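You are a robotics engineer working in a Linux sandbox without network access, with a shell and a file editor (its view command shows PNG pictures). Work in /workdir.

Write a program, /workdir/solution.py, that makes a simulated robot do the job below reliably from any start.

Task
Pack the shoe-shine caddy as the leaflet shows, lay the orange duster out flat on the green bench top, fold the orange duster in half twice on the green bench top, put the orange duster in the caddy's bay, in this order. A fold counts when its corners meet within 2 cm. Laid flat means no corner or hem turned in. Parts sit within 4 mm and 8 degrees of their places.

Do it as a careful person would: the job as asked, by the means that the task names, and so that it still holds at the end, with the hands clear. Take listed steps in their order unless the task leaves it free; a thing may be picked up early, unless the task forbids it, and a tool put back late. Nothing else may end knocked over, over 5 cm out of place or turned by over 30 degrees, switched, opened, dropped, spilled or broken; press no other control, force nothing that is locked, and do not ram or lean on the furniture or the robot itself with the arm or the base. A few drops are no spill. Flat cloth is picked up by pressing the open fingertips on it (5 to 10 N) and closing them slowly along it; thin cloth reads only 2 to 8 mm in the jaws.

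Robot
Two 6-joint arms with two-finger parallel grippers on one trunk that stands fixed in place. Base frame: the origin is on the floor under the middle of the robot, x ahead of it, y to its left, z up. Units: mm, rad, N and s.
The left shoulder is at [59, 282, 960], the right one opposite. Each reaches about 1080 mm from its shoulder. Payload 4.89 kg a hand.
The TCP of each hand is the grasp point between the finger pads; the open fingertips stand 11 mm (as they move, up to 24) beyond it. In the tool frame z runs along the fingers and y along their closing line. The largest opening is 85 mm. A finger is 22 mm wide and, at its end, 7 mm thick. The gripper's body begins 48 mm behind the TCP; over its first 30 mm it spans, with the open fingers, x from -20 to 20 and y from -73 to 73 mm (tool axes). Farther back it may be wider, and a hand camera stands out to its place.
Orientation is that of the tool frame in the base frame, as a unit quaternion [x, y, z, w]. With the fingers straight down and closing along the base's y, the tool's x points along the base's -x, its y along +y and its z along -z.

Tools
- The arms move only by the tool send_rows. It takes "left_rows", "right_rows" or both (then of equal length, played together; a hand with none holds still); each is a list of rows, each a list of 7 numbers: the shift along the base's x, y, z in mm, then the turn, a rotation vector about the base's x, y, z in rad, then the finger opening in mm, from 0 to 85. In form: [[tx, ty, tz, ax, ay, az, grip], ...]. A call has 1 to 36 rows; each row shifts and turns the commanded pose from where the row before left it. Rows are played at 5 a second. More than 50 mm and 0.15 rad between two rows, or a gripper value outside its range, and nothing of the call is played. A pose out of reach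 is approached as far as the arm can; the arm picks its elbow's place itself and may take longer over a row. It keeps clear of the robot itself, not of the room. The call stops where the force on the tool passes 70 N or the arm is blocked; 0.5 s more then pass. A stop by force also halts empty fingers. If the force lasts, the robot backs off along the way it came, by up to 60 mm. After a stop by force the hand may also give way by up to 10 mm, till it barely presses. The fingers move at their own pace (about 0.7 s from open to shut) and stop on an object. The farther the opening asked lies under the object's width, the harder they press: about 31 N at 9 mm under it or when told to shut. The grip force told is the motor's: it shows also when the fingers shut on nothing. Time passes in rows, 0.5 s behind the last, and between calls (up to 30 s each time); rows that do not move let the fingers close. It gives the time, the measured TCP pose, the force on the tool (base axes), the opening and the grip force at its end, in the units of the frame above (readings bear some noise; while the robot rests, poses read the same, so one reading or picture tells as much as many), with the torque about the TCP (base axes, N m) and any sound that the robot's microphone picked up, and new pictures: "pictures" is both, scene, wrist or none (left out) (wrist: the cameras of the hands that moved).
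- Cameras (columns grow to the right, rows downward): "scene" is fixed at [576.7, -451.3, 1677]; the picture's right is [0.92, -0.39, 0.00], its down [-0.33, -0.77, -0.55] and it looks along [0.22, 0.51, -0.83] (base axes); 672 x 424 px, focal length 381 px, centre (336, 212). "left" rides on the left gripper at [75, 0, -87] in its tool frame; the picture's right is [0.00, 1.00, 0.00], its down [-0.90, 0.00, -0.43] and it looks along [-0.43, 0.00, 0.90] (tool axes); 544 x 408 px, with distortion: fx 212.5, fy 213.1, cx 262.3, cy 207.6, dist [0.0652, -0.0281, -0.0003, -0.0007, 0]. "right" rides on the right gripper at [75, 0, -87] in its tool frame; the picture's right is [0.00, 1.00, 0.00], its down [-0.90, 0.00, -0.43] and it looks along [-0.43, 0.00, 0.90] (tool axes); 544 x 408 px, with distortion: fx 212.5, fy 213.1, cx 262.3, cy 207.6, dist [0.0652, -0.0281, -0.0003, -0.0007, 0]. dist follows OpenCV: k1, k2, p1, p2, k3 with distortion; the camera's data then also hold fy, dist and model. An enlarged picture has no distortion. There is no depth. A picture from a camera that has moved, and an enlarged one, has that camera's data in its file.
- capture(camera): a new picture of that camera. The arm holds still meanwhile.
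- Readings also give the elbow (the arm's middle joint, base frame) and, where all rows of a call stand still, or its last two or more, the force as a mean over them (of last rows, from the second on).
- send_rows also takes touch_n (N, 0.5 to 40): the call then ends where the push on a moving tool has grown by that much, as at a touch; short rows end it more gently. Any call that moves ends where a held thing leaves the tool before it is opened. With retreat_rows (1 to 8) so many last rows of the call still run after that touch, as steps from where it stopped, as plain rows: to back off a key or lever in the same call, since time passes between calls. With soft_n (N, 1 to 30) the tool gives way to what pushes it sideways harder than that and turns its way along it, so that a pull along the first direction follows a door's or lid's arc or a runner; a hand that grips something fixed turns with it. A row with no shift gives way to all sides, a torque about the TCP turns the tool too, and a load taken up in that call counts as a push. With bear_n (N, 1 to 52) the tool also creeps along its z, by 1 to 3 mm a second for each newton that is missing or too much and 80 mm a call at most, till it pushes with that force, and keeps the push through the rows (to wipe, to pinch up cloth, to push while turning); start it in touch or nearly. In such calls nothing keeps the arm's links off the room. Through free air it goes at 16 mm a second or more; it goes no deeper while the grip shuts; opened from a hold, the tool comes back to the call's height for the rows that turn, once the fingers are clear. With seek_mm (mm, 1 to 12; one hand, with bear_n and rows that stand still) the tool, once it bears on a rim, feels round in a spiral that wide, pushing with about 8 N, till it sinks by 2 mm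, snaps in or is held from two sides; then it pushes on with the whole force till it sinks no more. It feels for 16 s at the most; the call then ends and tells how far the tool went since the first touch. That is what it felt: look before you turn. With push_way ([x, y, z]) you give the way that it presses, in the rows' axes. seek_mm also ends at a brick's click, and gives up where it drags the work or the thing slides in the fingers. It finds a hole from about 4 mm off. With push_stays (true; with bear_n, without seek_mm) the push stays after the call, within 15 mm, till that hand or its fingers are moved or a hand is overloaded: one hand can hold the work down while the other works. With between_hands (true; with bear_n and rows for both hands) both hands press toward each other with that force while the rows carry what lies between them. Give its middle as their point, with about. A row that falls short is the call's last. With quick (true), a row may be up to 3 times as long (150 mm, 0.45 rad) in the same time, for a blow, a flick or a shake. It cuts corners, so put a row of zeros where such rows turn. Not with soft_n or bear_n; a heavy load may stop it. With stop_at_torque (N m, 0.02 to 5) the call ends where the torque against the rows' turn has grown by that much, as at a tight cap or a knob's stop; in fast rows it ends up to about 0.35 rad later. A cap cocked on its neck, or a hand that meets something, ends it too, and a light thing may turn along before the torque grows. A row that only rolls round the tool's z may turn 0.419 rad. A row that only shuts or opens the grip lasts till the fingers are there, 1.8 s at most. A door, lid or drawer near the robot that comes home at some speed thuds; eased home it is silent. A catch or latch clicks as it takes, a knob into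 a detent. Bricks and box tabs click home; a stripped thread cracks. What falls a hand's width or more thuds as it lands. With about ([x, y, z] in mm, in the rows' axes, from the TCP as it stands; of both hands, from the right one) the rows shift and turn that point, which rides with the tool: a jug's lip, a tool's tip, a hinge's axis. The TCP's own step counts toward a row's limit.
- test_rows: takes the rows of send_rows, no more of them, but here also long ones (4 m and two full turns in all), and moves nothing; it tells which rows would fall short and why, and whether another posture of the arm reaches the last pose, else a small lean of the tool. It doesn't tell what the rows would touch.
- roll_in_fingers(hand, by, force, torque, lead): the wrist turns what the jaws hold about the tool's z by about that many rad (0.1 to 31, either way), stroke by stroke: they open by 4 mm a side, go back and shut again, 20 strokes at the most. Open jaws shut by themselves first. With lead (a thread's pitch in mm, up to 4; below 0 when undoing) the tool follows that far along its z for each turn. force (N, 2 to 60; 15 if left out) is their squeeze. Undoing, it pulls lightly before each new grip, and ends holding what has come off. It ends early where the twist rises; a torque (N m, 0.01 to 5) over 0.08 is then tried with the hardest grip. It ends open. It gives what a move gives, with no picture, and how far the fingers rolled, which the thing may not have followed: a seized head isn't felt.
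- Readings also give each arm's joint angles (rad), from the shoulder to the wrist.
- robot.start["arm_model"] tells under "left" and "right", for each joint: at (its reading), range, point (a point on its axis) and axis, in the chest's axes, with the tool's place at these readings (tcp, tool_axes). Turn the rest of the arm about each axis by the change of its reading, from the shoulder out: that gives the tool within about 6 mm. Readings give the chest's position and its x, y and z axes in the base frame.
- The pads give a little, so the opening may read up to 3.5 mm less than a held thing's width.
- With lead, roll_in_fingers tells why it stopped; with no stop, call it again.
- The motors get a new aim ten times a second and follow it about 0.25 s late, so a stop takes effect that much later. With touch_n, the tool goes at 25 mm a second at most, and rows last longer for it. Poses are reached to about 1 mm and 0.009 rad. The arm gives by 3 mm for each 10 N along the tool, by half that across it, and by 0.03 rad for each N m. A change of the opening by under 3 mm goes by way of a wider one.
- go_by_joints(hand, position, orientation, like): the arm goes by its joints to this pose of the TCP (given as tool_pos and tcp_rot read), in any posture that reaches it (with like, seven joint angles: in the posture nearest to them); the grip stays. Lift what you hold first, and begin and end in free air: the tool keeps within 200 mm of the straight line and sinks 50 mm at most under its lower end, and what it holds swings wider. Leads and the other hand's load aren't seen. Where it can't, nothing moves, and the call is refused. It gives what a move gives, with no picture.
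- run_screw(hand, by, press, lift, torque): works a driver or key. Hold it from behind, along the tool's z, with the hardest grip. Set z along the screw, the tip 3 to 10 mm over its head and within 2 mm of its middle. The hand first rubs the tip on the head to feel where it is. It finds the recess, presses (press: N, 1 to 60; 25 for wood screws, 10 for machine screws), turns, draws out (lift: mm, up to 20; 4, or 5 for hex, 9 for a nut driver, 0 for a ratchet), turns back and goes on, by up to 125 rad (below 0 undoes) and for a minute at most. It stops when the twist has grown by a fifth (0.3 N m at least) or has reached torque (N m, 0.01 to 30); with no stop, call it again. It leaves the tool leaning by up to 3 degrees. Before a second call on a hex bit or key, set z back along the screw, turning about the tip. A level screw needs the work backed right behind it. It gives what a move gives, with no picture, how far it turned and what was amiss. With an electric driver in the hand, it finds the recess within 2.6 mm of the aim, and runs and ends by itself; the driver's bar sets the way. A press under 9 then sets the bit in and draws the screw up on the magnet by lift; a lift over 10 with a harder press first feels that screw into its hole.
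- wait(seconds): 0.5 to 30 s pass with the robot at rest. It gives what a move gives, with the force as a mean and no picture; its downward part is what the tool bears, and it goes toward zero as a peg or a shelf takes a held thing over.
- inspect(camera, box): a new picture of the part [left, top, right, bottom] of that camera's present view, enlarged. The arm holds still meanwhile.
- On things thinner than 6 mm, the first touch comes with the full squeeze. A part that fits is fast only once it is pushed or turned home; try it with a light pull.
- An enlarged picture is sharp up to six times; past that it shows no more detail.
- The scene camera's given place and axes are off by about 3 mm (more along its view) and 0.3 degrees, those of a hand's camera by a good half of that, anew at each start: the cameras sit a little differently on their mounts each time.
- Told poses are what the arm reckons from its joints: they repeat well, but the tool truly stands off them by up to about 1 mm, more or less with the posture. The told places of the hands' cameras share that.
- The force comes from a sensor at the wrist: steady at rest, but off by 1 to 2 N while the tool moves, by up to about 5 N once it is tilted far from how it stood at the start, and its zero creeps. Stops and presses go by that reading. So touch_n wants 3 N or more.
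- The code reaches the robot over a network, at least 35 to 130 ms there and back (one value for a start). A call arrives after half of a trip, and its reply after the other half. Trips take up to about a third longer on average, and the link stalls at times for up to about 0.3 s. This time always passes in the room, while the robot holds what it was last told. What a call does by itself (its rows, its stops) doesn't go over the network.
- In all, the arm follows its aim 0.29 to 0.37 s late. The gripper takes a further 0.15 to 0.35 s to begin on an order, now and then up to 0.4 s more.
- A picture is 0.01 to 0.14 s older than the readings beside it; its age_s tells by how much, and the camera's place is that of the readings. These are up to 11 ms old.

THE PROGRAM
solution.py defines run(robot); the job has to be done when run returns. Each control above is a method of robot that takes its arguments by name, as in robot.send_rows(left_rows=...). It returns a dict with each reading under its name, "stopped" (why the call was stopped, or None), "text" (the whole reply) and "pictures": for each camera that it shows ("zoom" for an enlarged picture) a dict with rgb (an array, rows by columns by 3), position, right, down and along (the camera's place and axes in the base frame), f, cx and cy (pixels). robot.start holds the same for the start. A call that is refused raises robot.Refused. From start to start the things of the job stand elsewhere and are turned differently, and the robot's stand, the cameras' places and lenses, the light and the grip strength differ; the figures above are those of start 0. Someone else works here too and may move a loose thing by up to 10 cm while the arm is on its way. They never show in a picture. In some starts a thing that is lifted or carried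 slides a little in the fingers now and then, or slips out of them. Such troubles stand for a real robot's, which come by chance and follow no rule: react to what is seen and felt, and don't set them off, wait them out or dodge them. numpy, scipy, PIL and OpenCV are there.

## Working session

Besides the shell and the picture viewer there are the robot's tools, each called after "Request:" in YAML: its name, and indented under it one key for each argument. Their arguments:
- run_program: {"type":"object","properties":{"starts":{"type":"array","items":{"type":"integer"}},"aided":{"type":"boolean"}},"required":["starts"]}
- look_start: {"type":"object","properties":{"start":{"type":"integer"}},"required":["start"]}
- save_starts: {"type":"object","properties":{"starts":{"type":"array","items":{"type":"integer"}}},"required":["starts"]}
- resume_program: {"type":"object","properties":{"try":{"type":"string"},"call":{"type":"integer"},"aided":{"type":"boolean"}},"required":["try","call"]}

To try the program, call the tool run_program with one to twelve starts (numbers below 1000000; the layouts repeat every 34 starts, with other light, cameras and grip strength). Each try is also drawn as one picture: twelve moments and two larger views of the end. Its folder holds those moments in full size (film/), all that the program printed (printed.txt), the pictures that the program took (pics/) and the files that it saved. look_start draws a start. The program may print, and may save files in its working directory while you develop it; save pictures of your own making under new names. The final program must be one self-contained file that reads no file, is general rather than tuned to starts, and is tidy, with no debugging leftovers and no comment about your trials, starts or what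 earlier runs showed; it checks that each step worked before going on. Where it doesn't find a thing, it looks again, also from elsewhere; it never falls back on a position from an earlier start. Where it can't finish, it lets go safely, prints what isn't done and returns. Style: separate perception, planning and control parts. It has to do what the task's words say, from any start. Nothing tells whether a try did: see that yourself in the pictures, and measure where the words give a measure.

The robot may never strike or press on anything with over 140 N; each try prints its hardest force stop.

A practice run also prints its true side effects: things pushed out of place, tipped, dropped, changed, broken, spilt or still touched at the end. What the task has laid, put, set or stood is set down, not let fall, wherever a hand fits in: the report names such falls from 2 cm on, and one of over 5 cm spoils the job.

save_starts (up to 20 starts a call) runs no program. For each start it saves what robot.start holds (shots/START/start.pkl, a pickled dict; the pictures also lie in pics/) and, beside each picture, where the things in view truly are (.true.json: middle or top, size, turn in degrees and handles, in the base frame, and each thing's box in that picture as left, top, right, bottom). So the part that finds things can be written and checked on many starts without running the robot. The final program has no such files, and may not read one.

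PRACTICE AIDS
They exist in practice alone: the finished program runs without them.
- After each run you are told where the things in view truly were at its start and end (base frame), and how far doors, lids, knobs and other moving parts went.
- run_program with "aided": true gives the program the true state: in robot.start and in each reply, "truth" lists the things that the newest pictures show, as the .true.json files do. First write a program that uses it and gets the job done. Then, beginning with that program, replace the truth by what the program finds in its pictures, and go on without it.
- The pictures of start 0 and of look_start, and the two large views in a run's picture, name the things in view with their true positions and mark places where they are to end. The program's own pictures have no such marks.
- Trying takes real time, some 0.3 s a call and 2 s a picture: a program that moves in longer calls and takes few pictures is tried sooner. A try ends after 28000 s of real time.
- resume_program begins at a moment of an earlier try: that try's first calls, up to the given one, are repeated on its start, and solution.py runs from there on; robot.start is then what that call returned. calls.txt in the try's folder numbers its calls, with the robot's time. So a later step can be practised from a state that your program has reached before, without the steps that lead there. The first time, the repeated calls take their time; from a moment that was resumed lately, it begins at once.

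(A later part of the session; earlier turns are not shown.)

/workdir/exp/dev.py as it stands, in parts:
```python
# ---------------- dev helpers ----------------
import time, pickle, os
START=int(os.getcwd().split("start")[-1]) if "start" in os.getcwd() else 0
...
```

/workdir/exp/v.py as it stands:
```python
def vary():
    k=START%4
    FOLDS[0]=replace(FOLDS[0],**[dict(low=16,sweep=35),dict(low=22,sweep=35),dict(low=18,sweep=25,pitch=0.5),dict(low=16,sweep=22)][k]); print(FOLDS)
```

```bash
cd /workdir; cat src/c2_things.py src/c3_cloth.py src/d_arm.py
```

```text
# ======================================================================================
# Perception: the bench, the caddy, the leaflet and the parts
# ======================================================================================

@dataclass(eq=False)
class Part:
    kind: Kind
    colour: str
    frame: np.ndarray = None  # None while it is not known where the part is
    hole: tuple = None
    relayed: bool = False
    packed: bool = False

    @property
    def name(self):
        return f"{self.colour} {self.kind.name}"


@dataclass
class Scene:
    """What is known of the things on the bench."""
    parts: list
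    caddy: np.ndarray = None
    bench: np.ndarray = None  # its front right corner
    leaflet: list = field(default_factory=list)

    @property
    def loose(self):
        return [part for part in self.parts if not part.packed]

    @property
    def missing(self):
        return {part for part in self.loose if part.frame is None}

    def on_bench(self, xy, margin=0.0):
        return np.all((xy > self.bench + margin) & (xy < self.bench + BENCH_SIZE - margin), -1)

    def seat(self, part):
        """The frame of a part that sits in its hole."""
        return self.caddy @ frame_at(at(part.hole, CADDY_FLOOR), np.pi / 2)

    def things(self, but=None):
        """What stands on the bench, as frames with prisms."""
        things = list(self.leaflet)
        if self.caddy is not None:
            things += [(self.caddy, piece) for piece in (HOLE_BLOCK, BAY, *BAY_WALLS)]
        for part in self.parts:
            frame = self.seat(part) if part.packed else part.frame
            if part is not but and frame is not None:
                things += [(frame, piece) for piece in part.kind.bulk]
        return things

    def room(self):
        """The bench, the walls and the shelf; till the bench is found, as near as they can be."""
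        if self.bench is None:
            return [(frame_at(BENCH_Z * UP), BENCH_TOP), (frame_at((FAR, -495, BENCH_Z)), WALL_SHELF)]
        return [(frame_at(at(self.bench, BENCH_Z)), piece) for piece in (BENCH_TOP, WALL_SHELF, *WALLS)]


def largest_patch(mask):
    labels, count = ndimage.label(mask)
    return labels == 1 + np.bincount(labels.ravel())[1:].argmax() if count else mask


def green_area(sights, grid):
    """The part of the bench that the sights show, with all that stands on it."""
    maps = [colour_map([sight], grid.points(BENCH_Z), "green") for sight in sights]
    green = largest_patch(ndimage.binary_opening(np.fmax.reduce(maps) > 0.6, iterations=2))
    area = np.zeros(grid.shape, np.uint8)
    if green.any():
        cv2.fillConvexPoly(area, cv2.convexHull(np.argwhere(green)[:, ::-1].astype(np.int32)), 1)
    return area > 0


def find_bench(sights):
    """The bench's front right corner."""
    grid = Grid((100, -1000), (1500, 1100), 4.0)
    cells = np.argwhere(green_area(sights, grid))
    return grid.place(np.percentile(cells, 0.3, axis=0)) if len(cells) else None


def find_caddy(sight):
    """The caddy's frame and the share of its outlines that the sight bears out, or None."""
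    grid = Grid((100, -800), (1400, 900), 5.0)
    wood = colour_map([sight], grid.points(BENCH_Z + CADDY_TOP), "wood")
    whole = Prism(185, 120, 0, 0)
    score, xy, yaw = search_shape(wood, grid, whole, np.arange(0, np.pi, np.pi / 36), green_area([sight], grid))
    if score < 0.3:
        return None
    fits = [fit_caddy([sight], frame_at(at(xy, BENCH_Z), wrap(yaw + turn)), (12.0, 8.0, 5.0, 3.0))
            for turn in (0, np.pi)]
    return max(fits, key=lambda fit: fit[1])


def read_dots(sights, scene):
    """Give each part the hole whose floor bears its colour."""
    patch = np.stack(np.indices((5, 5)), -1) * 2.0 - 4.0
    for kind in LEAFLET_ORDER:
        parts = [part for part in scene.parts if part.kind is kind]
        floors = [out_of(scene.caddy, np.dstack([patch + hole, np.full((5, 5), CADDY_FLOOR)]))
                  for hole in kind.holes]
        votes = [[sum(np.nansum(colour_map([sight], floor, part.colour)) for sight in sights)
                  for floor in floors] for part in parts]
        for i, j in zip(*optimize.linear_sum_assignment(votes, maximize=True)):
            parts[i].hole = kind.holes[j]


def find_leaflet(sight, scene):
    """The leaflet and its stand as obstacles, from the line along which it meets the bench."""
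    grid = Grid(scene.bench + 10, scene.bench + BENCH_SIZE - 10, 3.0)
    white = largest_patch(ndimage.binary_opening(colour_map([sight], grid.points(BENCH_Z), "cream") > 0.5))
    columns = np.flatnonzero(white.any(0))
    if len(columns) * grid.step < 200:
        return []
    front = grid.place(np.c_[white.argmax(0)[columns], columns])
    foot = max((front[np.abs((front - a) @ left_of(unit(b - a))) < 4]
                for a, b in itertools.combinations(front[::8], 2)), key=len)
    _, way, _ = fit_line(foot)
    half = max(np.ptp(foot @ way) / 2, LEAFLET_WIDTH - np.ptp(foot @ way) / 2) + 3
    frame = frame_at(at((foot[0] + foot[-1]) / 2, BENCH_Z), angle_of(way) - np.pi / 2)
    return [(frame @ frame_at(turn=(0, LEAFLET_SLOPE, 0)), Prism.box((0, 90), (-half, half), (0, 305))),
            (frame, Prism.box((95, 200), (-half, half), (0, 170)))]


def hole_rims():
    rims = []
    for kind in LEAFLET_ORDER:
        foot = kind.foot
        length, width = foot.half_length + HOLE_PLAY, foot.half_width + HOLE_PLAY
        for hole in kind.holes:
            shape = Prism.disc(width, 0, 0, hole) if kind.round else Prism(width, length, 0, 0, 0, hole)
            rims.append(shape.rim(CADDY_TOP))
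    return rims


def fit_caddy(sights, caddy, reaches=(4.0, 2.5, 1.5)):
    values, found = fit_outlines(sights, lambda values, _: nudged(caddy, *values), (8, 8, 0.05),
                                 (HOLE_BLOCK, BAY_BLOCK), hole_rims(), reaches)
    return nudged(caddy, *values), found


def fit_mount(sights, caddy):
    """How a hand's camera truly sits, from several sights of the caddy; also the caddy's frame."""
    def frame_for(values, sight):
        seen = sight.frame @ frame_at(values[3:6], turn=values[6:])
        return sight.frame @ np.linalg.inv(seen) @ nudged(caddy, *values[:3])

    values, found = fit_outlines(sights, frame_for, (8, 8, 0.05, 2, 2, 3, 0.003, 0.003, 0.003),
                                 (HOLE_BLOCK, BAY_BLOCK), hole_rims(), (6.0, 4.0, 2.5, 1.5, 1.5))
    return frame_at(values[3:6], turn=values[6:]), nudged(caddy, *values[:3]), found


def fit_part(sights, kind, frame):
    values, found = fit_outlines(sights, lambda values, _: nudged(frame, *values),
                                 (6, 6, 1e-4 if kind.round else 0.15), kind.pieces)
    return nudged(frame, *values), found


def side_misfits(sights, frame):
    """How ill each colour of dauber fits the side of the dauber at this frame; None where no side shows."""
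    points = out_of(frame, np.array([Prism.disc(9.5, 0, 0).rim(z) for z in range(4, 36, 3)]))
    tones = []
    for sight in sights:
        hidden = sight.hidden.copy()
        sight.cover(hidden, out_of(frame, DAUBER.cap.corners))
        tones += list(sight.sample(sight.tones, points)[sight.shows(points, hidden)])
    if len(tones) < 30:
        return None
    return {colour: np.linalg.norm((np.median(tones, 0) - side) / (0.5, 0.2, 0.2))
            for colour, side in DAUBER_SIDES.items()}


def find_parts(sights, scene):
    """Look for the loose parts whose place is not known, the large ones first."""
    grid = Grid(scene.bench, scene.bench + BENCH_SIZE, 2.0)

    def find_top(kind, colour):
        points = grid.points(BENCH_Z + kind.cap.high)
        low = grid.points(BENCH_Z + 10)
        free = np.all([piece.distance(into(frame, low)) > 6 for frame, piece in scene.things()] + others, 0)
        shown = top_map(sights, points, colour)
        if kind is TIN:
            shown = np.where(np.isnan(shown), shown, ndimage.grey_closing(np.nan_to_num(shown), 5))
        yaws = [0.0] if kind.round else np.arange(0, np.pi, np.pi / 24)
        score, xy, yaw = search_shape(shown, grid, kind.cap, yaws, free)
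        if score < 0.55:
            return None
        near = sorted(sights, key=lambda sight: np.linalg.norm(sight.origin[:2] - xy))[:3]
        frame, _ = fit_part(near, kind, frame_at(at(xy, BENCH_Z), yaw))
        others.append(kind.foot.distance(into(frame, low)) > 6)
        return frame

    others = [scene.on_bench(grid.points(0)[..., :2], 8)]
    for kind in (BRUSH, TIN, POT):
        for part in scene.loose:
            if part.kind is kind and part.frame is None:
                part.frame = find_top(kind, part.colour)
    daubers = [part for part in scene.loose if part.kind is DAUBER and part.frame is None]
    frames = [frame for frame in (find_top(DAUBER, "wood") for _ in daubers) if frame is not None]
    judged = [(frame, misfits) for frame in frames if (misfits := side_misfits(sights, frame))]
    table = np.reshape([[misfits[part.colour] for part in daubers] for _, misfits in judged], (len(judged), len(daubers)))
    for i, j in zip(*optimize.linear_sum_assignment(table)):
        if table[i, j] < min(judged[i][1].values()) + 1.0:
            daubers[j].frame = judged[i][0]


def top_points(kind, frame):
    shares = np.array([0.15, 0.4, 0.85])[:, None, None]
    return out_of(frame, kind.cap.rim(0) * shares + kind.cap.high * UP)


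def top_shown(sight, kind, frame):
    """How much of a part's top hides the bench at this frame; None where the sight does not reach it."""
    bare = colour_map([sight], top_points(kind, frame), "green")
    return 1 - float(np.nanmean(bare)) if np.isfinite(bare).mean() > 0.6 else None


def fit_held(sight, kind, pose, hold):
    """How a part sits in the jaws now, given as its frame in the tool frame, as hold is."""
    def fit_from(first):
        def slid(values):
            return frame_at(first + values[:3], turn=(0, values[3], 0)) @ hold

        values, found = fit_outlines([sight], lambda values, _: pose.frame @ slid(values),
                                     (2, 0.4, 1, 0.015), kind.pieces, reaches=(3.0, 2.0, 1.5))
        return slid(values), found - 0.004 * np.linalg.norm(first)

    return max((fit_from(np.array([x, 0.0, 0.0])) for x in (0, -3, 3)), key=lambda fit: fit[1])

# ======================================================================================
# Perception: the duster
# ======================================================================================

def orangeness(rgb):
    """Above zero on the duster, below it on the green bench; half-way at the border."""
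    rgb = rgb.astype(np.float32)
    return (rgb[..., 0] - 1.1 * rgb[..., 1]) / (rgb[..., 0] + rgb[..., 1] + 20.0)


@dataclass
class Corner:
    """A sharp tip of the duster's outline. Its two sides run from it in the outline's sense."""
    tip: np.ndarray
    before: np.ndarray
    after: np.ndarray
    score: float

    @property
    def inward(self):
        return unit(self.before + self.after)


def trace_outline(mask, grid):
    """The largest outline of a mask, anticlockwise in the base frame, a point each mm."""
    contours, _ = cv2.findContours(mask.astype(np.uint8), cv2.RETR_EXTERNAL, cv2.CHAIN_APPROX_NONE)
    if not contours:
        return None
    line = grid.place(max(contours, key=cv2.contourArea)[:, 0, ::-1])
    if len(line) < 50:
        return None
    line = ndimage.gaussian_filter1d(line, 1.0, axis=0, mode="wrap")
    if cv2.contourArea(line.astype(np.float32), True) < 0:
        line = line[::-1]
    line = np.vstack([line, line[:1]])
    run = np.r_[0, np.cumsum(np.linalg.norm(np.diff(line, axis=0), axis=1))]
    marks = np.arange(0, run[-1], 1.0)
    return np.c_[np.interp(marks, run, line[:, 0]), np.interp(marks, run, line[:, 1])]


def fit_line(points):
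    """A point of the line, its way from the first point to the last, and the misfit."""
    middle = points.mean(0)
    _, spread, axes = np.linalg.svd(points - middle, full_matrices=False)
    way = axes[0] * np.sign((points[-1] - points[0]) @ axes[0])
    return middle, way, spread[1] / np.sqrt(len(points))


def cross2(a, b):
    return a[..., 0] * b[..., 1] - a[..., 1] * b[..., 0]


def find_corners(outline):
    """The outline's tips, best first: sharp, square ones with straight sides score near 1."""
    count = len(outline)
    back, forth = np.roll(outline, 9, 0) - outline, np.roll(outline, -9, 0) - outline
    bend = np.pi - np.arctan2(cross2(forth, back), np.sum(forth * back, 1)) % (2 * np.pi)
    peaks = (bend == ndimage.maximum_filter1d(bend, 19, mode="wrap")) & (bend > 0.6)
    corners = []
    for i in np.flatnonzero(peaks):
        sides = [outline[(i + sense * np.arange(4, 46)) % count] for sense in (-1, 1)]
        (a, way_a, _), (b, way_b, _) = [fit_line(side[:16]) for side in sides]
        if cross2(way_b, way_a) < 0.25:
            continue
        tip = a + way_a * cross2(b - a, way_b) / cross2(way_a, way_b)
        (_, before, misfit_a), (_, after, misfit_b) = [fit_line(side) for side in sides]
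        opening = np.arctan2(cross2(after, before), after @ before)
        blunt = max(np.linalg.norm(outline - tip, axis=1).min() - 1.0, 0.0)
        skew = (opening - np.pi / 2) / (0.3 if opening > np.pi / 2 else 0.5)
        flaws = skew ** 2 + (blunt / 1.5) ** 2 + (misfit_a ** 2 + misfit_b ** 2) / 1.2 ** 2
        corners.append(Corner(tip if blunt < 3 else outline[i], before, after, float(1 / (1 + flaws))))
    return sorted(corners, key=lambda corner: -corner.score)



@dataclass
class Duster:
    """The duster as it shows from above."""
    outline: np.ndarray
    whole: bool  # whether the sight took in all of it

    @cached_property
    def share(self):
        """The part of its full area that it covers."""
        return cv2.contourArea(self.outline.astype(np.float32)) / DUSTER_SIDE ** 2

    @cached_property
    def middle(self):
        return (self.outline.min(0) + self.outline.max(0)) / 2

    @cached_property
    def corners(self):
        return find_corners(self.outline)

    @cached_property
    def tips(self):
        """The outermost points toward the corners of the smallest box round it, anticlockwise."""
        angle = np.radians(cv2.minAreaRect(self.outline.astype(np.float32))[2])
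        ways = heading(angle + np.pi / 4 + np.arange(4) * np.pi / 2)
        return self.outline[(self.outline @ ways).argmax(0)]

    @property
    def sides(self):
        return np.linalg.norm(np.roll(self.tips, -1, 0) - self.tips, axis=1)

    @property
    def diagonals(self):
        return np.linalg.norm(self.tips[:2] - self.tips[2:], axis=1)

    @property
    def flat(self):
        return (self.share > 0.96 and self.sides.min() > DUSTER_SIDE - 9
                and self.diagonals.min() > np.sqrt(2) * DUSTER_SIDE - 10)


def find_duster(sight, scene, z=BENCH_Z + 2):
    """The duster's outline on the level plane at height z, or None."""
    coarse = Grid(scene.bench - 20, scene.bench + BENCH_SIZE, 4.0)
    hidden = sight.hidden.copy()
    for frame, piece in scene.things():
        if piece not in (BAY, *BAY_WALLS):
            sight.cover(hidden, out_of(frame, piece.corners))
    points = coarse.points(z)
    orange = sight.shows(points, hidden) & (sight.sample(sight.likeness["orange"], points) > 0.5)
    cells = np.argwhere(largest_patch(ndimage.binary_opening(orange & scene.on_bench(points[..., :2]))))
    if len(cells) * coarse.step ** 2 < 3000:
        return None
    grid = Grid(coarse.place(cells.min(0)) - 120, coarse.place(cells.max(0)) + 120, 1.0)
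    points = grid.points(z)
    shown = sight.shows(points, hidden)
    dyed = sight.sample(sight.likeness["orange"] + sight.likeness["brown"] + sight.likeness["red"], points) > 0.5
    dyed = largest_patch(ndimage.binary_opening(dyed & shown & scene.on_bench(points[..., :2], -3), iterations=2))
    mask = ndimage.binary_dilation(dyed, iterations=4) & (orangeness(sight.sample(sight.rgb, points)) > 0.03)
    mask = ndimage.binary_opening(ndimage.binary_fill_holes(mask))
    outline = trace_outline(mask, grid)
    cut = ndimage.binary_dilation(mask, iterations=3) & ~sight.shows(points)
    return None if outline is None else Duster(outline, not cut.any())

# ======================================================================================
# Planning: the arms' reach
# ======================================================================================

class Arm:
    """Closed-form kinematics of one arm, in the elbow-up posture that it starts in."""

    def __init__(self, start, hand):
        model = start["arm_model"][hand]
        points = np.array(model["point"]) + np.array(start["chest position"])
        axes = np.array(model["axis"], float)
        self.side = axes[0, 2]
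        self.base = points[0]
        across = unit(axes[1]) * self.side

        def span(a, b):
            step = points[b] - points[a]
            return np.linalg.norm(step - (step @ across) * across)

        self.upper, self.fore, self.wrist_drop = span(1, 3), span(3, 4), 100.0
        self.offset = (points[5] - points[0]) @ across
        tool_z = np.array(model["tool_axes"])[2]
        tcp = np.array(model["tcp"]) + np.array(start["chest position"])
        self.tool = (tcp - points[5]) @ tool_z
        self.limits = np.array(model["range"])[[0, 1, 3, 4, 5, 6]]

    @lru_cache(maxsize=16)
    def solve(self, pose):
        """Joint angles and joint places for a pose, or None where it is out of reach."""
        rot = pose.rot
        wrist = pose.pos - self.tool * rot[:, 2]
        level = (wrist - self.base)[:2] * [1, self.side]
        radius = np.linalg.norm(level)
        if radius < self.offset + 20:
            return None
        pan = angle_of(level) - np.arcsin(self.offset / radius)
        out = np.array([np.cos(pan), self.side * np.sin(pan), 0.0])
        across = np.array([-np.sin(pan), self.side * np.cos(pan), 0.0])
        pitch = np.arctan2(-rot[:, 2] @ out, -rot[2, 2])
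        link = np.cos(pitch) * out - np.sin(pitch) * UP
        knuckle = wrist - self.wrist_drop * link
        ahead, height = (knuckle - self.base) @ out, knuckle[2] - self.base[2]
        reach = np.hypot(ahead, height)
        cosine = (reach ** 2 - self.upper ** 2 - self.fore ** 2) / (2 * self.upper * self.fore)
        if abs(cosine) > 1:
            return None
        elbow = np.arccos(cosine)
        lift = np.arctan2(ahead, height) - np.arctan2(self.fore * np.sin(elbow),
                                                      self.upper + self.fore * cosine)
        roll = self.side * np.arctan2(np.cross(-link, rot[:, 0]) @ rot[:, 2], -link @ rot[:, 0])
        unleant = pan - self.side * pose.yaw
        joints = np.array([pan, lift, elbow, lift + elbow - pitch,
                           np.arccos(np.clip(rot[:, 2] @ across, -1, 1)),
                           unleant + wrap(roll - unleant)])
        bend = self.base + self.upper * (np.sin(lift) * out + np.cos(lift) * UP)
        places = [self.base + self.offset * across, bend + self.offset * across, bend,
                  knuckle - self.offset * across, knuckle, wrist]
        return joints, np.array(places)

    def reaches(self, pose):
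        solved = self.solve(pose)
        if solved is None:
            return False
        spare = np.array([0.05, 0.05, 0.0, 0.05, 0.2, 0.05])
        joints = solved[0]
        within = (joints > self.limits[:, 0] + spare) & (joints < self.limits[:, 1] - spare)
        return bool(within.all() and 0.28 < joints[2] < self.limits[2, 1] - 0.12)

    def pose_from(self, reading, hand):
        """The TCP's pose in a reading, its yaw counted the way the last joint is wound."""
        joints = reading[hand + "_joint angles"]
        rot = Rotation.from_quat(reading[hand + "_tcp_rot"]).as_matrix()
        return Pose.from_rot(reading[hand + "_tool_pos"], rot, self.side * (joints[0] - joints[6]))
```

```bash
cd /workdir; cat src/e_plan.py src/g_control.py
```

```text
# ======================================================================================
# Planning: clearance, looks, ways and grasps
# ======================================================================================

LINK_RADII = (66.0, 54.0, 56.0, 48.0)


def skin(piece, spacing):
    """Points over a prism's surface."""
    halves = (piece.half_length, piece.half_width)
    xs, ys, zs = [np.linspace(a, b, 2 + int((b - a) / spacing)) for a, b in
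                  [(-half, half) for half in halves] + [(piece.low, piece.high)]]
    points = np.stack(np.meshgrid(xs, ys, zs), -1).reshape(-1, 3)
    outer = np.any(np.abs(points[:, :2]) >= halves, 1) | np.isin(points[:, 2], (piece.low, piece.high))
    points = points[outer]
    if piece.rounding == piece.half_length:
        radius = np.maximum(np.linalg.norm(points[:, :2], axis=1, keepdims=True), piece.rounding)
        points[:, :2] *= piece.rounding / radius
    return points + at(piece.middle, 0)


@lru_cache
def hand_skin(width):
    fingers = finger_pieces(width)
    return np.vstack([skin(piece, 8) for piece in fingers[:4]]
                     + [skin(piece, 18) for piece in (*fingers[4:], *WRIST_PIECES)])


def gaps_to(arm, pose, width, obstacles, load=None):
    """The gap, up to 40 mm, between each obstacle and the hand, its load or the arm.
    The arm's radii hold a margin already, so its gaps count threefold."""
    if not arm.reaches(pose):
        return np.full(len(obstacles), -np.inf)
    hand = hand_skin(round(width))
    hand = out_of(pose.frame, hand if load is None else np.vstack([hand, load]))
    joints = arm.solve(pose)[1][1:]
    points = np.vstack([hand, np.linspace(joints[:-1], joints[1:], 8).reshape(-1, 3)])
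    radii = np.r_[np.zeros(len(hand)), np.tile(LINK_RADII, 8)]
    weights = np.where(radii > 0, 3.0, 1.0)
    gaps = np.full(len(obstacles), 40.0)
    for i, (frame, piece) in enumerate(obstacles):
        low = points[:, 2] - radii < frame[2, 3] + piece.high + 40
        if low.any():
            gaps[i] = ((piece.distance(into(frame, points[low])) - radii[low]) * weights[low]).min(initial=40.0)
    return gaps


def clearance(arm, pose, width, obstacles, load=None):
    return gaps_to(arm, pose, width, obstacles, load).min()


def parked_pose(arm, scene):
    """Where a hand waits on its own side: drawn back, or stretched out to keep the elbow low."""
    poses = [Pose(at(arm.base[:2] + (ahead, inward * arm.side), z))
             for ahead, inward, z in ((330, -60, 1120), (400, 40, 1080), (780, -20, 990), (480, 190, 1020))]
    return next((pose for pose in poses if clearance(arm, pose, 85, scene.room() + scene.leaflet) > 30), poses[-1])


def arm_pieces(arm, pose):
    """An arm with its hand, as obstacles for the other one."""
    upright = pose.frame @ FINGERS_DOWN
    pieces = [(upright, piece) for piece in HAND_BULK]
    places = arm.solve(pose)[1]
    for a, b, radius in zip(places, places[1:], (LINK_RADII[0], *LINK_RADII)):
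        tilt = unit(np.cross(UP, b - a)) * np.arccos(unit(b - a)[2])
        pieces.append((frame_at(a, turn=tilt), Prism.disc(radius, -radius / 2, np.linalg.norm(b - a) + radius / 2)))
    return pieces


def obstacles_for(arms, scene, hand, but=None, other_at=None):
    """All that a hand has to keep clear of while the other one is at a pose, or parked."""
    arm = arms[other(hand)]
    return scene.things(but) + scene.room() + [TRUNK] + arm_pieces(arm, other_at or parked_pose(arm, scene))


def hover(arm, pose):
    """The pose from which the hand goes straight down to this one, or None."""
    return next((above for above in (pose.moved(rise * UP) for rise in (65, 45, 30)) if arm.reaches(above)), None)


def strain(arm, pose):
    """A cost for standing near the end of the arm's reach or of the wrist's roll."""
    joints = arm.solve(pose)[0]
    return 20 * max(0.6 - joints[2], 0) + 2 * max(abs(joints[5]) - 2.2, 0) + 10 * max(0.5 - np.sin(joints[4]), 0)


def wound(arm, pose):
    """The pose with its yaw counted so that the wrist's roll is within its range."""
    pan = angle_of(pose.pos - arm.base)
    return replace(pose, yaw=pan + wrap(pose.yaw - pan + 0.25 * arm.side) - 0.25 * arm.side)


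def look_poses(arm, target, distance, obstacles, turn=0.0):
    """Poses from which the hand's camera sees a point, the steepest views first."""
    outward = unit((target - arm.base)[:2])
    for lean in sorted(np.arange(-0.6, 1.3, 0.06), key=abs):
        pose = Pose(np.zeros(3), angle_of(outward) + turn, lean * outward)
        pose = pose.moved(target - pose.rot @ (CAMERA_IN_TOOL + distance * unit((-0.06, 0, 1))))
        if clearance(arm, pose, 85, obstacles) > 25 and strain(arm, pose) < 4:
            yield wound(arm, pose)


def stations(start, way):
    """Closely spaced poses along a way."""
    for a, b in zip([start, *way], way):
        count = 1 + int(max(np.linalg.norm(b.pos - a.pos) / 25, a.turn_to(b) / 0.15))
        yield from (a.toward(b, (i + 1) / count) for i in range(count))


def way_is_clear(arm, start, way, width, obstacles, load=None, margin=12.0):
    """Whether a way keeps the margin from each obstacle, or at least the gap that its ends have."""
    first, last = (gaps_to(arm, end, width, obstacles, load) for end in (start, way[-1]))
    needed = np.minimum(np.minimum(first, last) - 1, margin) if arm.reaches(start) else np.minimum(last - 1, 5)
    return all((gaps_to(arm, pose, width, obstacles, load) > needed).all() for pose in stations(start, way))


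def hub_pose(arm, start, goal, inward=0.0):
    """A pose in free air between two others, half-way out from the shoulder."""
    middle = start.toward(goal, 0.5)
    out = turn2(inward * arm.side) @ unit((middle.pos - arm.base)[:2])
    return Pose(at(arm.base[:2] + 540 * out, 1050), middle.yaw)


def ways_between(arm, start, goal):
    """Ways for the empty hand, the simple ones first."""
    highest = max(start.pos[2], goal.pos[2])
    if min(start.pos[2], goal.pos[2]) > BENCH_Z + 150:
        yield [goal]
    for z in (highest, highest + 60, highest + 160):
        yield [start.at_height(z), goal.at_height(z), goal]
    for inward, rise in itertools.product((0.0, 0.3), (80.0, 0.0)):
        for hubs in ([(start, goal)], [(start, start), (goal, goal)]):
            yield [start.moved(rise * UP), *(hub_pose(arm, *ends, inward) for ends in hubs),
                   goal.moved(rise * UP), goal]
    chance = np.random.default_rng(0)
    for _ in range(300):
        poses = [start.toward(goal, share) for share in np.sort(chance.random(chance.integers(1, 3)))]
        yield [Pose(at(pose.pos[:2] + chance.normal(0, 130, 2), chance.uniform(900, 1120)),
                    pose.yaw + chance.normal(0, 0.3), pose.lean * chance.random()) for pose in poses] + [goal]


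def plan_way(arm, start, goal, width, obstacles):
    """Poses that lead the empty hand to the goal; the simplest clear way, or None."""
    return next((way for way in ways_between(arm, start, goal)
                 if way_is_clear(arm, start, way, width, obstacles, margin=20)), None)


def plan_carry(arm, start, goal, width, obstacles, load):
    """Poses that carry a load to the goal, keeping it upright and no higher than needed; or None."""
    def level(z, pull):
        leans = [turn2(-pose.yaw) @ pose.lean for pose in (start, goal)]
        for share in np.linspace(0, 1, 5 + int(abs(goal.yaw - start.yaw) / 0.3)):
            pose = start.toward(goal, share)
            xy = pose.pos[:2] + pull * np.sin(np.pi * share) * unit((arm.base - pose.pos)[:2])
            pose = Pose(at(xy, z), pose.yaw, turn2(pose.yaw) @ (leans[0] + share * (leans[1] - leans[0])))
            if 0 < share < 1 or arm.reaches(pose):
                yield pose

    lowest = max(start.pos[2], goal.pos[2])
    for rise, pull in itertools.product((0, 20, 45, 90), (0, 80, -80, 180)):
        way = [*level(lowest + rise, pull), goal]
        if way_is_clear(arm, start, way, width, obstacles, load):
            return way
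    return None


@dataclass(frozen=True)
class Grasp:
    """How a hand holds an upright part: the jaws close level, the fingers lean along them by pitch."""
    hand: str
    kind: Kind
    pitch: float
    grip: float
    shift: float = 0.0  # from the part's middle, along the hand's heading

    @property
    def width(self):
        return self.kind.width_at(self.grip)

    def pose(self, frame, yaw):
        depth = np.clip((self.kind.cap.high - self.grip) / 2, 6, 14)
        height = self.grip + depth * np.cos(self.pitch) + FINGER_HALF * abs(np.sin(self.pitch))
        pose = Pose(frame[:3, 3] + at(self.shift * heading(yaw), height), yaw, self.pitch * heading(yaw))
        return pose.moved((depth - fingertip(self.width)) * pose.rot[:, 2])

    @property
    def hold(self):
        """The part's frame in the tool frame."""
        return np.linalg.inv(self.pose(np.eye(4), 0.0).frame)


@dataclass
class Stand:
    """A hand at a part that stands, to take it up or to let it go."""
    grasp: Grasp
    frame: np.ndarray
    pose: Pose
    opening: float
    tip: float
    cost: float

    def carried_to(self, frame):
        """The same stand for a frame close by."""
        moved = frame @ np.linalg.inv(self.frame) @ self.pose.frame
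        return replace(self, frame=frame, pose=Pose.from_rot(moved[:3, 3], moved[:3, :3], self.pose.yaw))


def tipped(pose, frame, angle):
    """The pose changed so that a brush, instead of sitting at this frame, leans half-way in its slot."""
    if not angle:
        return pose
    edge = out_of(frame, (0, -np.sign(angle) * BRUSH.foot.half_width, 0))
    lifted = edge + 4 * UP + 0.4 * np.sign(angle) * frame[:3, 1]
    turn = frame_at(lifted, turn=angle * frame[:3, 0]) @ frame_at(-edge) @ pose.frame
    return Pose.from_rot(turn[:3, 3], turn[:3, :3], pose.yaw)


def plan_stands(arm, grasp, frame, obstacles, gaps, tips=(0.0,)):
    """The ways in which a grasp fits at a frame, best first. gaps are the wished-for gaps between
    each pad and the part, the widest first; tips are the angles that the part may lean by."""
    yaws = yaw_of(frame) + np.arange(0, 2 * np.pi, np.pi / 12 if grasp.kind.round else np.pi)
    high = [(where, piece) for where, piece in obstacles if piece.high > 100]
    near = [(where, piece) for where, piece in obstacles
            if piece.high > 100 or piece.distance(into(where, frame[:3, 3])) < 260]
    tall = [(where, piece) for where, piece in near if where[2, 3] + piece.high > frame[2, 3] + grasp.grip - 1]
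    stands = []
    for yaw, tip in itertools.product(yaws, tips):
        pose = wound(arm, tipped(grasp.pose(frame, yaw), frame, tip))
        above = arm.reaches(pose) and hover(arm, pose)
        if not above or clearance(arm, above, 60, high) < 10:
            continue
        for narrowed, gap in enumerate(gaps):
            opening = grasp.width + 2 * gap
            if clearance(arm, pose, opening, near) > 2.2:
                room = clearance(arm, pose, opening, tall)
                cost = (max(9 - room, 0) ** 2 / 4 + 2 * narrowed + 3 * grasp.pitch ** 2 + 40 * abs(tip) + 300 * tip ** 2
                        + abs(grasp.shift) / 15 + (grasp.hand == "left") + strain(arm, pose))
                stands.append(Stand(grasp, frame, pose, opening, tip, cost))
                break
    return sorted(stands, key=lambda stand: stand.cost)


def load_points(hold, kind):
    return out_of(hold, skin(kind.foot, 12))


@dataclass
class Transfer:
    """A part's trip in one hand, to its seat or to a spot where it can be taken up anew."""
    pick: Stand
    put: Stand
    seats: bool

    @property
    def cost(self):
        return self.pick.cost + self.put.cost + 0.6 * abs(self.put.pose.yaw - self.pick.pose.yaw)


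class TransferPlanner:
    """Finds the next trip of a part toward its seat."""

    PITCHES = (0.0, 0.25, -0.25, 0.45, -0.45, 0.62, -0.62, 0.8, -0.8, 1.0, -1.0)
    PICK_GAPS, PUT_GAPS = (11.0, 7.0, 4.0), (4.0, 2.5)

    def __init__(self, arms, scene, part):
        self.arms, self.scene, self.part = arms, scene, part
        self.obstacles = {hand: obstacles_for(arms, scene, hand, but=part) for hand in HANDS}
        shifts = (0.0,) if part.kind.round else (0.0, 30.0)
        self.grasps = [Grasp(hand, part.kind, pitch, grip, -shift * np.sign(pitch)) for pitch in self.PITCHES
                       for hand in HANDS for grip in part.kind.grips for shift in shifts if pitch or not shift]
        self.picks = lru_cache(lambda grasp: self.stands(grasp, part.frame, self.PICK_GAPS))
        self.seats = lru_cache(lambda grasp: self.stands(grasp, scene.seat(part), self.PUT_GAPS, seated=True))

    def stands(self, grasp, frame, gaps, seated=False):
        tips = np.arange(-12, 13) * 0.025 if seated and not grasp.kind.round else (0.0,)
        return plan_stands(self.arms[grasp.hand], grasp, frame, self.obstacles[grasp.hand], gaps, tips)

    def can_carry(self, trip):
        grasp = trip.pick.grasp
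        arm = self.arms[grasp.hand]
        return plan_carry(arm, hover(arm, trip.pick.pose), hover(arm, trip.put.pose), grasp.width,
                          self.obstacles[grasp.hand], load_points(grasp.hold, grasp.kind)) is not None

    def best_of(self, trips, tries):
        return next(filter(self.can_carry, sorted(trips, key=lambda trip: trip.cost)[:tries]), None)

    def seating_cost(self):
        best = 1e3
        for grasp in self.grasps:
            if 3 * grasp.pitch ** 2 + (grasp.hand == "left") < best - 1:
                best = min([best, *(stand.cost for stand in self.seats(grasp))])
        return best

    def direct(self):
        trips = []
        for grasp in self.grasps:
            if not trips or 6 * grasp.pitch ** 2 < min(trip.cost for trip in trips):
                trips += [Transfer(pick, put, True) for pick in self.picks(grasp)[:8]
                          for put in self.seats(grasp)[:8]]
        return self.best_of(trips, 20)

    def spots(self):
        """Free spots to stand the part on: the roomiest by the caddy's right side, then the bay."""
        scene = self.scene
        spots = out_of(scene.caddy, Grid((-180, -340), (120, -170), 30.0).points(0).reshape(-1, 3))
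        spots = spots[scene.on_bench(spots[:, :2], 55)]
        room = np.min([piece.distance(into(frame, spots + 10 * UP))
                       for frame, piece in scene.things(but=self.part)], 0)
        roomy = [i for i in np.argsort(-room)[:6] if room[i] > self.part.kind.foot.half_length + 10]
        in_bay = [out_of(scene.caddy, at(BAY.middle, CADDY_FLOOR) + (0, y, 0)) for y in (0, -35, 35)]
        return [*spots[roomy], *([] if self.part.kind is DAUBER else in_bay)]

    def by_relay(self):
        """The first of two trips, and the cost of both."""
        def cheapest(stands_for):
            grasps = [grasp for grasp in self.grasps if stands_for(grasp)]
            return sorted(grasps, key=lambda grasp: stands_for(grasp)[0].cost)[:5]

        firsts, seconds = cheapest(self.picks), cheapest(self.seats)
        best, best_cost = None, np.inf
        if not (firsts and seconds):
            return best, best_cost
        yaws = [0.0] if self.part.kind.round else np.arange(0, np.pi, np.pi / 6)
        for spot in self.spots():
            for frame in (frame_at(spot, yaw) for yaw in yaws):
                onward = [pick.cost + self.seats(grasp)[0].cost for grasp in seconds
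                          for pick in self.stands(grasp, frame, self.PICK_GAPS)[:1]]
                trips = [Transfer(pick, put, False) for grasp in firsts if onward
                         for put in self.stands(grasp, frame, self.PUT_GAPS)[:4] for pick in self.picks(grasp)[:4]]
                trip = self.best_of([trip for trip in trips if trip.cost + min(onward) < best_cost - 3], 3)
                if trip:
                    best, best_cost = trip, trip.cost + min(onward)
        return best, best_cost

    def plan(self):
        direct = self.direct()
        if direct and (direct.cost < 22 or self.part.relayed):
            return direct
        relay, cost = self.by_relay()
        return relay if relay and (direct is None or cost + 12 < direct.cost) else direct


def choose_next(arms, scene, parts):
    """Of the parts of one step, that which would be hardest to seat after the others."""
    def cost(part, others_first):
        copies = {one: replace(one, packed=one.packed or (others_first and one in parts and one is not part))
                  for one in scene.parts}
        return TransferPlanner(arms, replace(scene, parts=list(copies.values())), copies[part]).seating_cost()

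    return max(parts, key=lambda part: cost(part, True) - cost(part, False)) if len(parts) > 1 else parts[0]

# ======================================================================================
# Control
# ======================================================================================

class Trouble(Exception):
    """A step that did not go as planned."""


class NoWay(Trouble):
    """A move that was not begun, as nothing clear leads there."""


class Hands:
    """Moves the two hands along straight lines between poses and keeps their readings."""

    ROWS_A_CALL = 36

    def __init__(self, robot):
        self.robot = robot
        self.reading = robot.start
        self.arms = {hand: Arm(robot.start, hand) for hand in HANDS}
        self.mounts = {}
        self.opening = {hand: 0.0 if self.squeeze(hand) > 5 else min(self.width(hand), 85.0)
                        for hand in HANDS}

    def pose(self, hand):
        return self.arms[hand].pose_from(self.reading, hand)

    def width(self, hand):
        return self.reading[hand + "_gripper_width"]

    def squeeze(self, hand):
        return self.reading[hand + "_gripper_force"]

    def force(self, hand):
        return np.array(self.reading.get(hand + "_mean force", self.reading[hand + "_force"]))

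    def send(self, rows, **options):
        """Play rows given by hand; tells why the robot stopped, or None."""
        count = len(next(iter(rows.values())))
        for first in range(0, count, self.ROWS_A_CALL):
            part = {hand + "_rows": np.round(some[first:first + self.ROWS_A_CALL], 4).tolist()
                    for hand, some in rows.items()}
            self.reading = self.robot.send_rows(**part, **options)
            for hand in rows:
                self.opening[hand] = part[hand + "_rows"][-1][6]
            if self.reading["stopped"]:
                return self.reading["stopped"]
        return None

    def rows_along(self, paths, opening, step, rest):
        """Rows that take each hand through its poses, all hands in step."""
        poses = {hand: [self.pose(hand)] for hand in paths}
        for goals in zip(*paths.values()):
            legs = {hand: (poses[hand][-1], goal) for hand, goal in zip(paths, goals)}
            count = max(max(np.linalg.norm(b.pos - a.pos) / step, a.turn_to(b) / 0.14)
                        for a, b in legs.values())
            count = max(1, int(np.ceil(count)))
            for hand, (a, b) in legs.items():
                poses[hand] += [a.toward(b, (i + 1) / count) for i in range(count)]
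        rows = {}
        for hand, line in poses.items():
            grip = opening.get(hand, self.opening[hand])
            line = line + [line[-1]] * rest
            rows[hand] = np.array([[*(b.pos - a.pos), *Rotation.from_matrix(b.rot @ a.rot.T).as_rotvec(), grip]
                                   for a, b in zip(line, line[1:])])
        return rows

    def move(self, paths, opening=None, step=48.0, rest=0, **options):
        """Go through the poses given by hand; tells why the robot stopped, or None."""
        return self.send(self.rows_along(paths, opening or {}, step, rest), **options)

    def work_jaws(self, openings, **options):
        """Go through the openings given by hand, standing still."""
        return self.send({hand: np.array([[0, 0, 0, 0, 0, 0, w] for w in widths], float)
                          for hand, widths in openings.items()}, **options)

    def sight(self, hand, box=None):
        """What a hand's camera shows, all of it or a box enlarged."""
        if box is None:
            picture = self.robot.capture(camera=hand)["pictures"][hand]
        else:
            picture = self.robot.inspect(camera=hand, box=[int(v) for v in box])["pictures"]["zoom"]
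        sight = Sight(picture, self.mounts.get(hand, np.eye(4)))
        for piece in finger_pieces(self.width(hand)):
            sight.cover(sight.hidden, out_of(self.pose(hand).frame, piece.corners))
        return sight

    def close_up(self, hand, points):
        """An enlarged sight that takes in these points."""
        lens = self.robot.start["pictures"][hand]
        start = self.arms[hand].pose_from(self.robot.start, hand)
        view = View(lens)
        pixels = view.project(out_of(start.frame, into(self.pose(hand).frame, points)))
        low, high = np.clip([pixels.min(0), pixels.max(0)], 0, view.size)
        size = view.size * np.clip(((high - low) / view.size).max(), 0.2, 1.0)
        corner = np.clip((low + high - size) / 2, 0, view.size - size)
        return self.sight(hand, [*corner, *(corner + size)])
```

```bash
cd /workdir; cat src/h_work.py src/i_pack.py; sed -i 's/^import time, pickle$/import time, pickle, os\nSTART=int(os.getcwd().split("start")[-1]) if "start" in os.getcwd() else 0/' exp/dev.py; ./mk.sh exp/v.py exp/c1.py
```

```text
class Workplace:
    """Leads the hands round the things on the bench and keeps the scene up to date."""

    FREE_OF_FINGERS = (100, 0, 425, 243)

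    def __init__(self, robot):
        self.hands = Hands(robot)
        self.arms = self.hands.arms
        self.scene = Scene([Part(kind, colour) for kind in LEAFLET_ORDER for colour in kind.colours])

    def obstacles(self, hand, but=None):
        """What a hand has to keep clear of once the other one is parked."""
        return obstacles_for(self.arms, self.scene, hand, but)

    def follow(self, paths, **options):
        """Go through poses in free air."""
        stop = self.hands.move(paths, **options)
        if stop or any(np.linalg.norm(self.hands.pose(hand).pos - way[-1].pos) > 8 for hand, way in paths.items()):
            raise Trouble(stop or "a hand fell short of its goal")

    def lead(self, hand, goal, opening):
        """Take an empty hand to a pose, round the other one as it stands."""
        arm, start = self.arms[hand], self.hands.pose(hand)
        if np.linalg.norm(start.pos - goal.pos) < 3 and start.turn_to(goal) < 0.03:
            return
        obstacles = obstacles_for(self.arms, self.scene, hand, other_at=self.hands.pose(other(hand)))
        way = plan_way(arm, start, goal, max(opening, self.hands.width(hand)), obstacles)
        if way is None:
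            raise NoWay(f"no clear way for the {hand} hand")
        self.follow({hand: way}, opening={hand: opening}, rest=1)

    def park(self, hand):
        self.lead(hand, parked_pose(self.arms[hand], self.scene), 85.0)

    def travel(self, hand, goal, opening=85.0):
        """Take an empty hand to a pose, the other one out of its way."""
        self.park(other(hand))
        self.lead(hand, goal, opening)

    def bring(self, goals, opening):
        """Take one empty hand or both to their poses."""
        first, *second = sorted(goals, key=lambda hand: np.linalg.norm(self.hands.pose(hand).pos - goals[hand].pos))
        self.travel(first, goals[first], opening)
        for hand in second:
            self.lead(hand, goals[hand], opening)

    def rise(self, hand, by):
        """Draw a hand straight up, and toward its shoulder where it could not reach otherwise."""
        arm, pose = self.arms[hand], self.hands.pose(hand)
        inward = at(unit((arm.base - pose.pos)[:2]), 0)
        ways = [[pose.moved(30 * UP), pose.moved(by * UP + back * inward)] for back in (0, 15, -15, 40)]
        self.hands.move({hand: next((way for way in ways if arm.reaches(way[-1])), ways[0][:1])}, step=25)

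    def go_to_look(self, hand, target, distance, turn=0.0):
        """Bring a hand's camera over a point; tells whether the arm can do that."""
        poses = look_poses(self.arms[hand], at(target, BENCH_Z), distance, self.obstacles(hand), turn)
        for pose in itertools.islice(poses, 0, 7, 3):
            try:
                self.travel(hand, pose)
                return True
            except NoWay:
                continue
        return False

    def look(self, hand, target, distance, turn=0.0):
        """Sights from over a point: one, or none where the arm can't get there."""
        return [self.hands.sight(hand, self.FREE_OF_FINGERS)] if self.go_to_look(hand, target, distance, turn) else []

    def nearer_hand(self, xy):
        return min(HANDS, key=lambda hand: np.linalg.norm(self.arms[hand].base[:2] - xy[:2]) + 120 * (hand == "left"))

    def get_bearings(self):
        """Find the caddy, the bench and the leaflet from high above."""
        scene, sights = self.scene, []
        targets = [(540, -80), (720, -120), (450, -130), (600, 100), (850, 0)]
        while targets and scene.caddy is None:
            if self.go_to_look("right", targets.pop(0), 560, turn=-0.4):
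                sights.append(self.hands.sight("right"))
                caddy, found = find_caddy(sights[-1]) or (None, 0.0)
                if found > 0.8:
                    scene.caddy = caddy
        if scene.caddy is None:
            raise Trouble("the caddy is not to be seen")
        for spot in ((170, 0, 0), (-100, -330, 0)):
            scene.bench = find_bench(sights)
            if self.go_to_look("right", out_of(scene.caddy, spot), 520, turn=-0.3):
                sights.append(self.hands.sight("right"))
        scene.bench = find_bench(sights)
        scene.leaflet = min(filter(None, (find_leaflet(sight, scene) for sight in sights)),
                            key=lambda pieces: pieces[0][1].half_width, default=[])

    def calibrate(self, hand):
        """Learn how a hand's camera sits by looking at the caddy from several sides."""
        if hand in self.hands.mounts:
            return
        target = out_of(self.scene.caddy, (60, 0, 0))
        for _ in range(2):
            sights = [sight for distance, turn in ((260, -1.9), (400, 0.0), (260, 1.4))
                      for sight in self.look(hand, target, distance, turn)]
            mount, caddy, found = fit_mount(sights, self.scene.caddy)
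            if len(sights) > 1 and found > 0.6:
                self.hands.mounts[hand], self.scene.caddy = mount, caddy
                return
            self.refind_caddy(hand)
        raise Trouble(f"the {hand} camera can't make out the caddy")

    def refind_caddy(self, hand):
        for distance, turn in ((480, 0.0), (560, 0.8)):
            if self.go_to_look(hand, out_of(self.scene.caddy, (-60, 0, 0)), distance, turn):
                caddy, found = find_caddy(self.hands.sight(hand)) or (None, 0.0)
                if found > 0.65:
                    self.scene.caddy = caddy
                    return
        raise Trouble("the caddy is lost from sight")

    def check_parts(self, sight):
        """Forget the places of loose parts that the sight shows not to be there."""
        for part in self.scene.loose:
            shown = None if part.frame is None else top_shown(sight, part.kind, part.frame)
            if shown is not None and shown < 0.75:
                part.frame = None

    def survey(self):
        """Search the bench for the loose parts whose place is not known, beside the caddy first."""
        scene, sights = self.scene, []
        rounds = [[(-110, -260), (-110, -430), (70, -430), (220, -370), (90, -240)],
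                  [(0, -330), (-100, 0), (120, 0), (300, -250), (-100, 260), (150, 260)]]
        for spots in rounds:
            for spot in spots:
                target = out_of(scene.caddy, at(spot, 0))
                hand = "right" if spot[1] <= 0 else "left"
                self.calibrate(hand)
                sights += self.look(hand, target, 400)
            for sight in sights:
                self.check_parts(sight)
            find_parts(sights, scene)
            if not scene.missing:
                return


# ======================================================================================
# The job: packing the caddy
# ======================================================================================

class Packer:
    """Seats the parts in the leaflet's order."""

    TRIES = 7

    def __init__(self, place):
        self.place, self.hands, self.scene = place, place.hands, place.scene
        self.sought = set()  # parts that the last search did not find

    def pack(self):
        place, scene = self.place, self.scene
        read_dots(place.look("right", out_of(scene.caddy, (100, 0, 0)), 330), scene)
        for kind in LEAFLET_ORDER:
            while parts := [part for part in scene.loose if part.kind is kind]:
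                self.pack_part(choose_next(place.arms, scene, parts))

    def pack_part(self, part):
        for _ in range(self.TRIES):
            try:
                self.make_trip(part)
            except Trouble as trouble:
                print(f"{part.name}: {trouble}; looking again")
                self.let_go()
            if part.packed:
                return
        raise Trouble(f"the {part.name} is not in its place")

    def let_go(self):
        for hand in HANDS:
            if self.hands.pose(hand).pos[2] < BENCH_Z + 140:
                self.place.rise(hand, 90)

    def locate(self, part):
        """Make sure where the part and its neighbours stand."""
        if part.frame is not None:
            hand = self.place.nearer_hand(part.frame[:2, 3])
            self.place.calibrate(hand)
            for sight in self.place.look(hand, part.frame[:2, 3], 340):
                self.place.check_parts(sight)
        if part.frame is None or not self.scene.missing <= self.sought:
            note("survey", part, [one.name for one in self.scene.loose if one.frame is None])
            self.place.survey()
            self.sought = self.scene.missing
            note("surveyed", part)
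        if part.frame is None:
            raise Trouble("not to be seen")

    def make_trip(self, part):
        self.locate(part)
        trip = TransferPlanner(self.place.arms, self.scene, part).plan()
        if trip is None:
            raise Trouble("no way to move it")
        self.place.calibrate(trip.pick.grasp.hand)
        origin = self.take(part, trip.pick)
        try:
            self.carry(part, trip.put)
            if trip.seats:
                self.seat(part, trip.put)
            else:
                self.set_down(part, trip.put)
                part.relayed = True
        except Trouble as trouble:
            note("trouble", part, trouble)
            if self.holds(origin.grasp):
                self.carry(part, origin)
                self.set_down(part, origin)
                self.place.refind_caddy(origin.grasp.hand)
            raise

    def holds(self, grasp):
        hand = grasp.hand
        return self.hands.opening[hand] == 0 and -4.5 < self.hands.width(hand) - grasp.width < 2.5

    def take(self, part, stand):
        """Close the jaws on a part; gives the stand as it truly was."""
        hands, hand, kind = self.hands, stand.grasp.hand, part.kind
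        self.place.travel(hand, hover(self.place.arms[hand], stand.pose), stand.opening)
        sight = hands.close_up(hand, out_of(part.frame, kind.foot.corners * 1.3))
        frame, found = fit_part([sight], kind, part.frame)
        note("pick", part, frame, found, stand)
        part.frame = None
        if (top_shown(sight, kind, frame) or 0) < 0.8 or found < 0.5:
            raise Trouble("it is not where it was")
        stand = stand.carried_to(frame)
        self.place.follow({hand: [stand.pose.at_height(hands.pose(hand).pos[2] - 10)]})
        if hands.move({hand: [stand.pose]}, step=8, touch_n=6) and hands.move({hand: [stand.pose]}, step=4, touch_n=4):
            raise Trouble("the fingers met something on the way down")
        self.settle(hand, stand.pose)
        hands.work_jaws({hand: [0, 0]})
        note("gripped", part, hand)
        if not self.holds(stand.grasp):
            hands.work_jaws({hand: [stand.opening] * 2})
            raise Trouble("the jaws did not close on it")
        return stand

    def settle(self, hand, pose):
        for _ in range(2):
            if np.linalg.norm(self.hands.pose(hand).pos - pose.pos) > 0.6:
                self.hands.move({hand: [pose]}, rest=1)

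    def carry(self, part, stand):
        """Lift the held part and bring it over a stand."""
        grasp, hand = stand.grasp, stand.grasp.hand
        arm, start = self.place.arms[hand], self.hands.pose(hand)
        if start.pos[2] < stand.pose.pos[2] + 25:
            start = hover(arm, start) or start.moved(30 * UP)
        way = plan_carry(arm, start, hover(arm, stand.pose), grasp.width,
                         self.place.obstacles(hand, but=part), load_points(grasp.hold, part.kind))
        if way is None:
            raise Trouble("no clear way to carry it")
        self.place.follow({hand: [start, *way]}, step=30, rest=1)
        if not self.holds(grasp):
            raise Trouble("it slipped out of the fingers")

    def aim(self, part, stand):
        """The pose that brings the part's foot, as the part now sits in the jaws, to a stand."""
        hands, grasp, hand = self.hands, stand.grasp, stand.grasp.hand
        pose = hands.pose(hand)
        sight = hands.close_up(hand, out_of(pose.frame @ grasp.hold, part.kind.foot.corners * 1.3))
        hold, found = fit_held(sight, part.kind, pose, grasp.hold)
        note("held", part, hold, found, stand)
        return stand.pose.moved(stand.pose.rot @ (grasp.hold - hold)[:3, 3] * (found > 0.5))

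    def set_down(self, part, stand):
        hand = stand.grasp.hand
        goal = self.aim(part, stand)
        self.hands.move({hand: [goal.moved(14 * UP)]}, step=20)
        self.hands.move({hand: [goal.moved(-4 * UP)]}, step=3, touch_n=4)
        self.release(stand)
        part.frame = stand.frame

    def release(self, stand):
        hand = stand.grasp.hand
        self.hands.work_jaws({hand: [stand.opening] * 2})
        self.place.rise(hand, 70)

    def sight_holes(self, part, grasp):
        """Make sure where the caddy stands, looking past the held part."""
        hands, scene = self.hands, self.scene
        sight = hands.sight(grasp.hand, (62, 0, 462, 300))
        sight.cover(sight.hidden, out_of(hands.pose(grasp.hand).frame @ grasp.hold, part.kind.foot.corners * 1.1))
        for packed in (one for one in scene.parts if one.packed):
            sight.cover(sight.hidden, out_of(scene.seat(packed), packed.kind.foot.corners))
        caddy, found = fit_caddy([sight], scene.caddy)
        note("caddy", part, caddy, found)
        if found < 0.5:
            raise Trouble("the caddy is not where it was")
        scene.caddy = caddy

    def seat(self, part, stand):
        hand = stand.grasp.hand
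        for _ in range(3):
            self.sight_holes(part, stand.grasp)
            stand = stand.carried_to(self.scene.seat(part))
            if self.insert(part, stand, self.aim(part, stand)):
                self.release(stand)
                part.packed = True
                note("left", part, hand)
                return
            self.carry(part, stand)
        raise Trouble("it does not go into its hole")

    def insert(self, part, stand, goal):
        """Lower the held part into its hole, feeling for it if need be; tells whether it is in."""
        hands, hand = self.hands, stand.grasp.hand
        press = dict(push_way=[0, 0, -1], bear_n=5)

        def high():
            if not self.holds(stand.grasp):
                raise Trouble("it slipped out of the fingers")
            return hands.pose(hand).pos[2] - goal.pos[2] > 2.5

        above = goal.moved((CADDY_TOP - CADDY_FLOOR + 5) * UP)
        self.place.follow({hand: [above.at_height(hands.pose(hand).pos[2]), above]}, step=20, rest=1)
        self.settle(hand, above)
        stop = hands.move({hand: [goal.moved(-2 * UP * (not stand.tip))]}, step=2, touch_n=6)
        note("down", part, hand, goal, stop)
        if high():
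            hands.work_jaws({hand: [0, 0, 0]}, seek_mm=4, **press)
            note("seek", part, hand, goal, None)
        if high() and not part.kind.round:
            for shift in (2.5, -5.0):
                if high():
                    hands.move({hand: [hands.pose(hand).moved(shift * stand.frame[:3, 0])]}, step=1, rest=2, **press)
                    note("slide", part, hand, goal, None)
        return not high()
built
```

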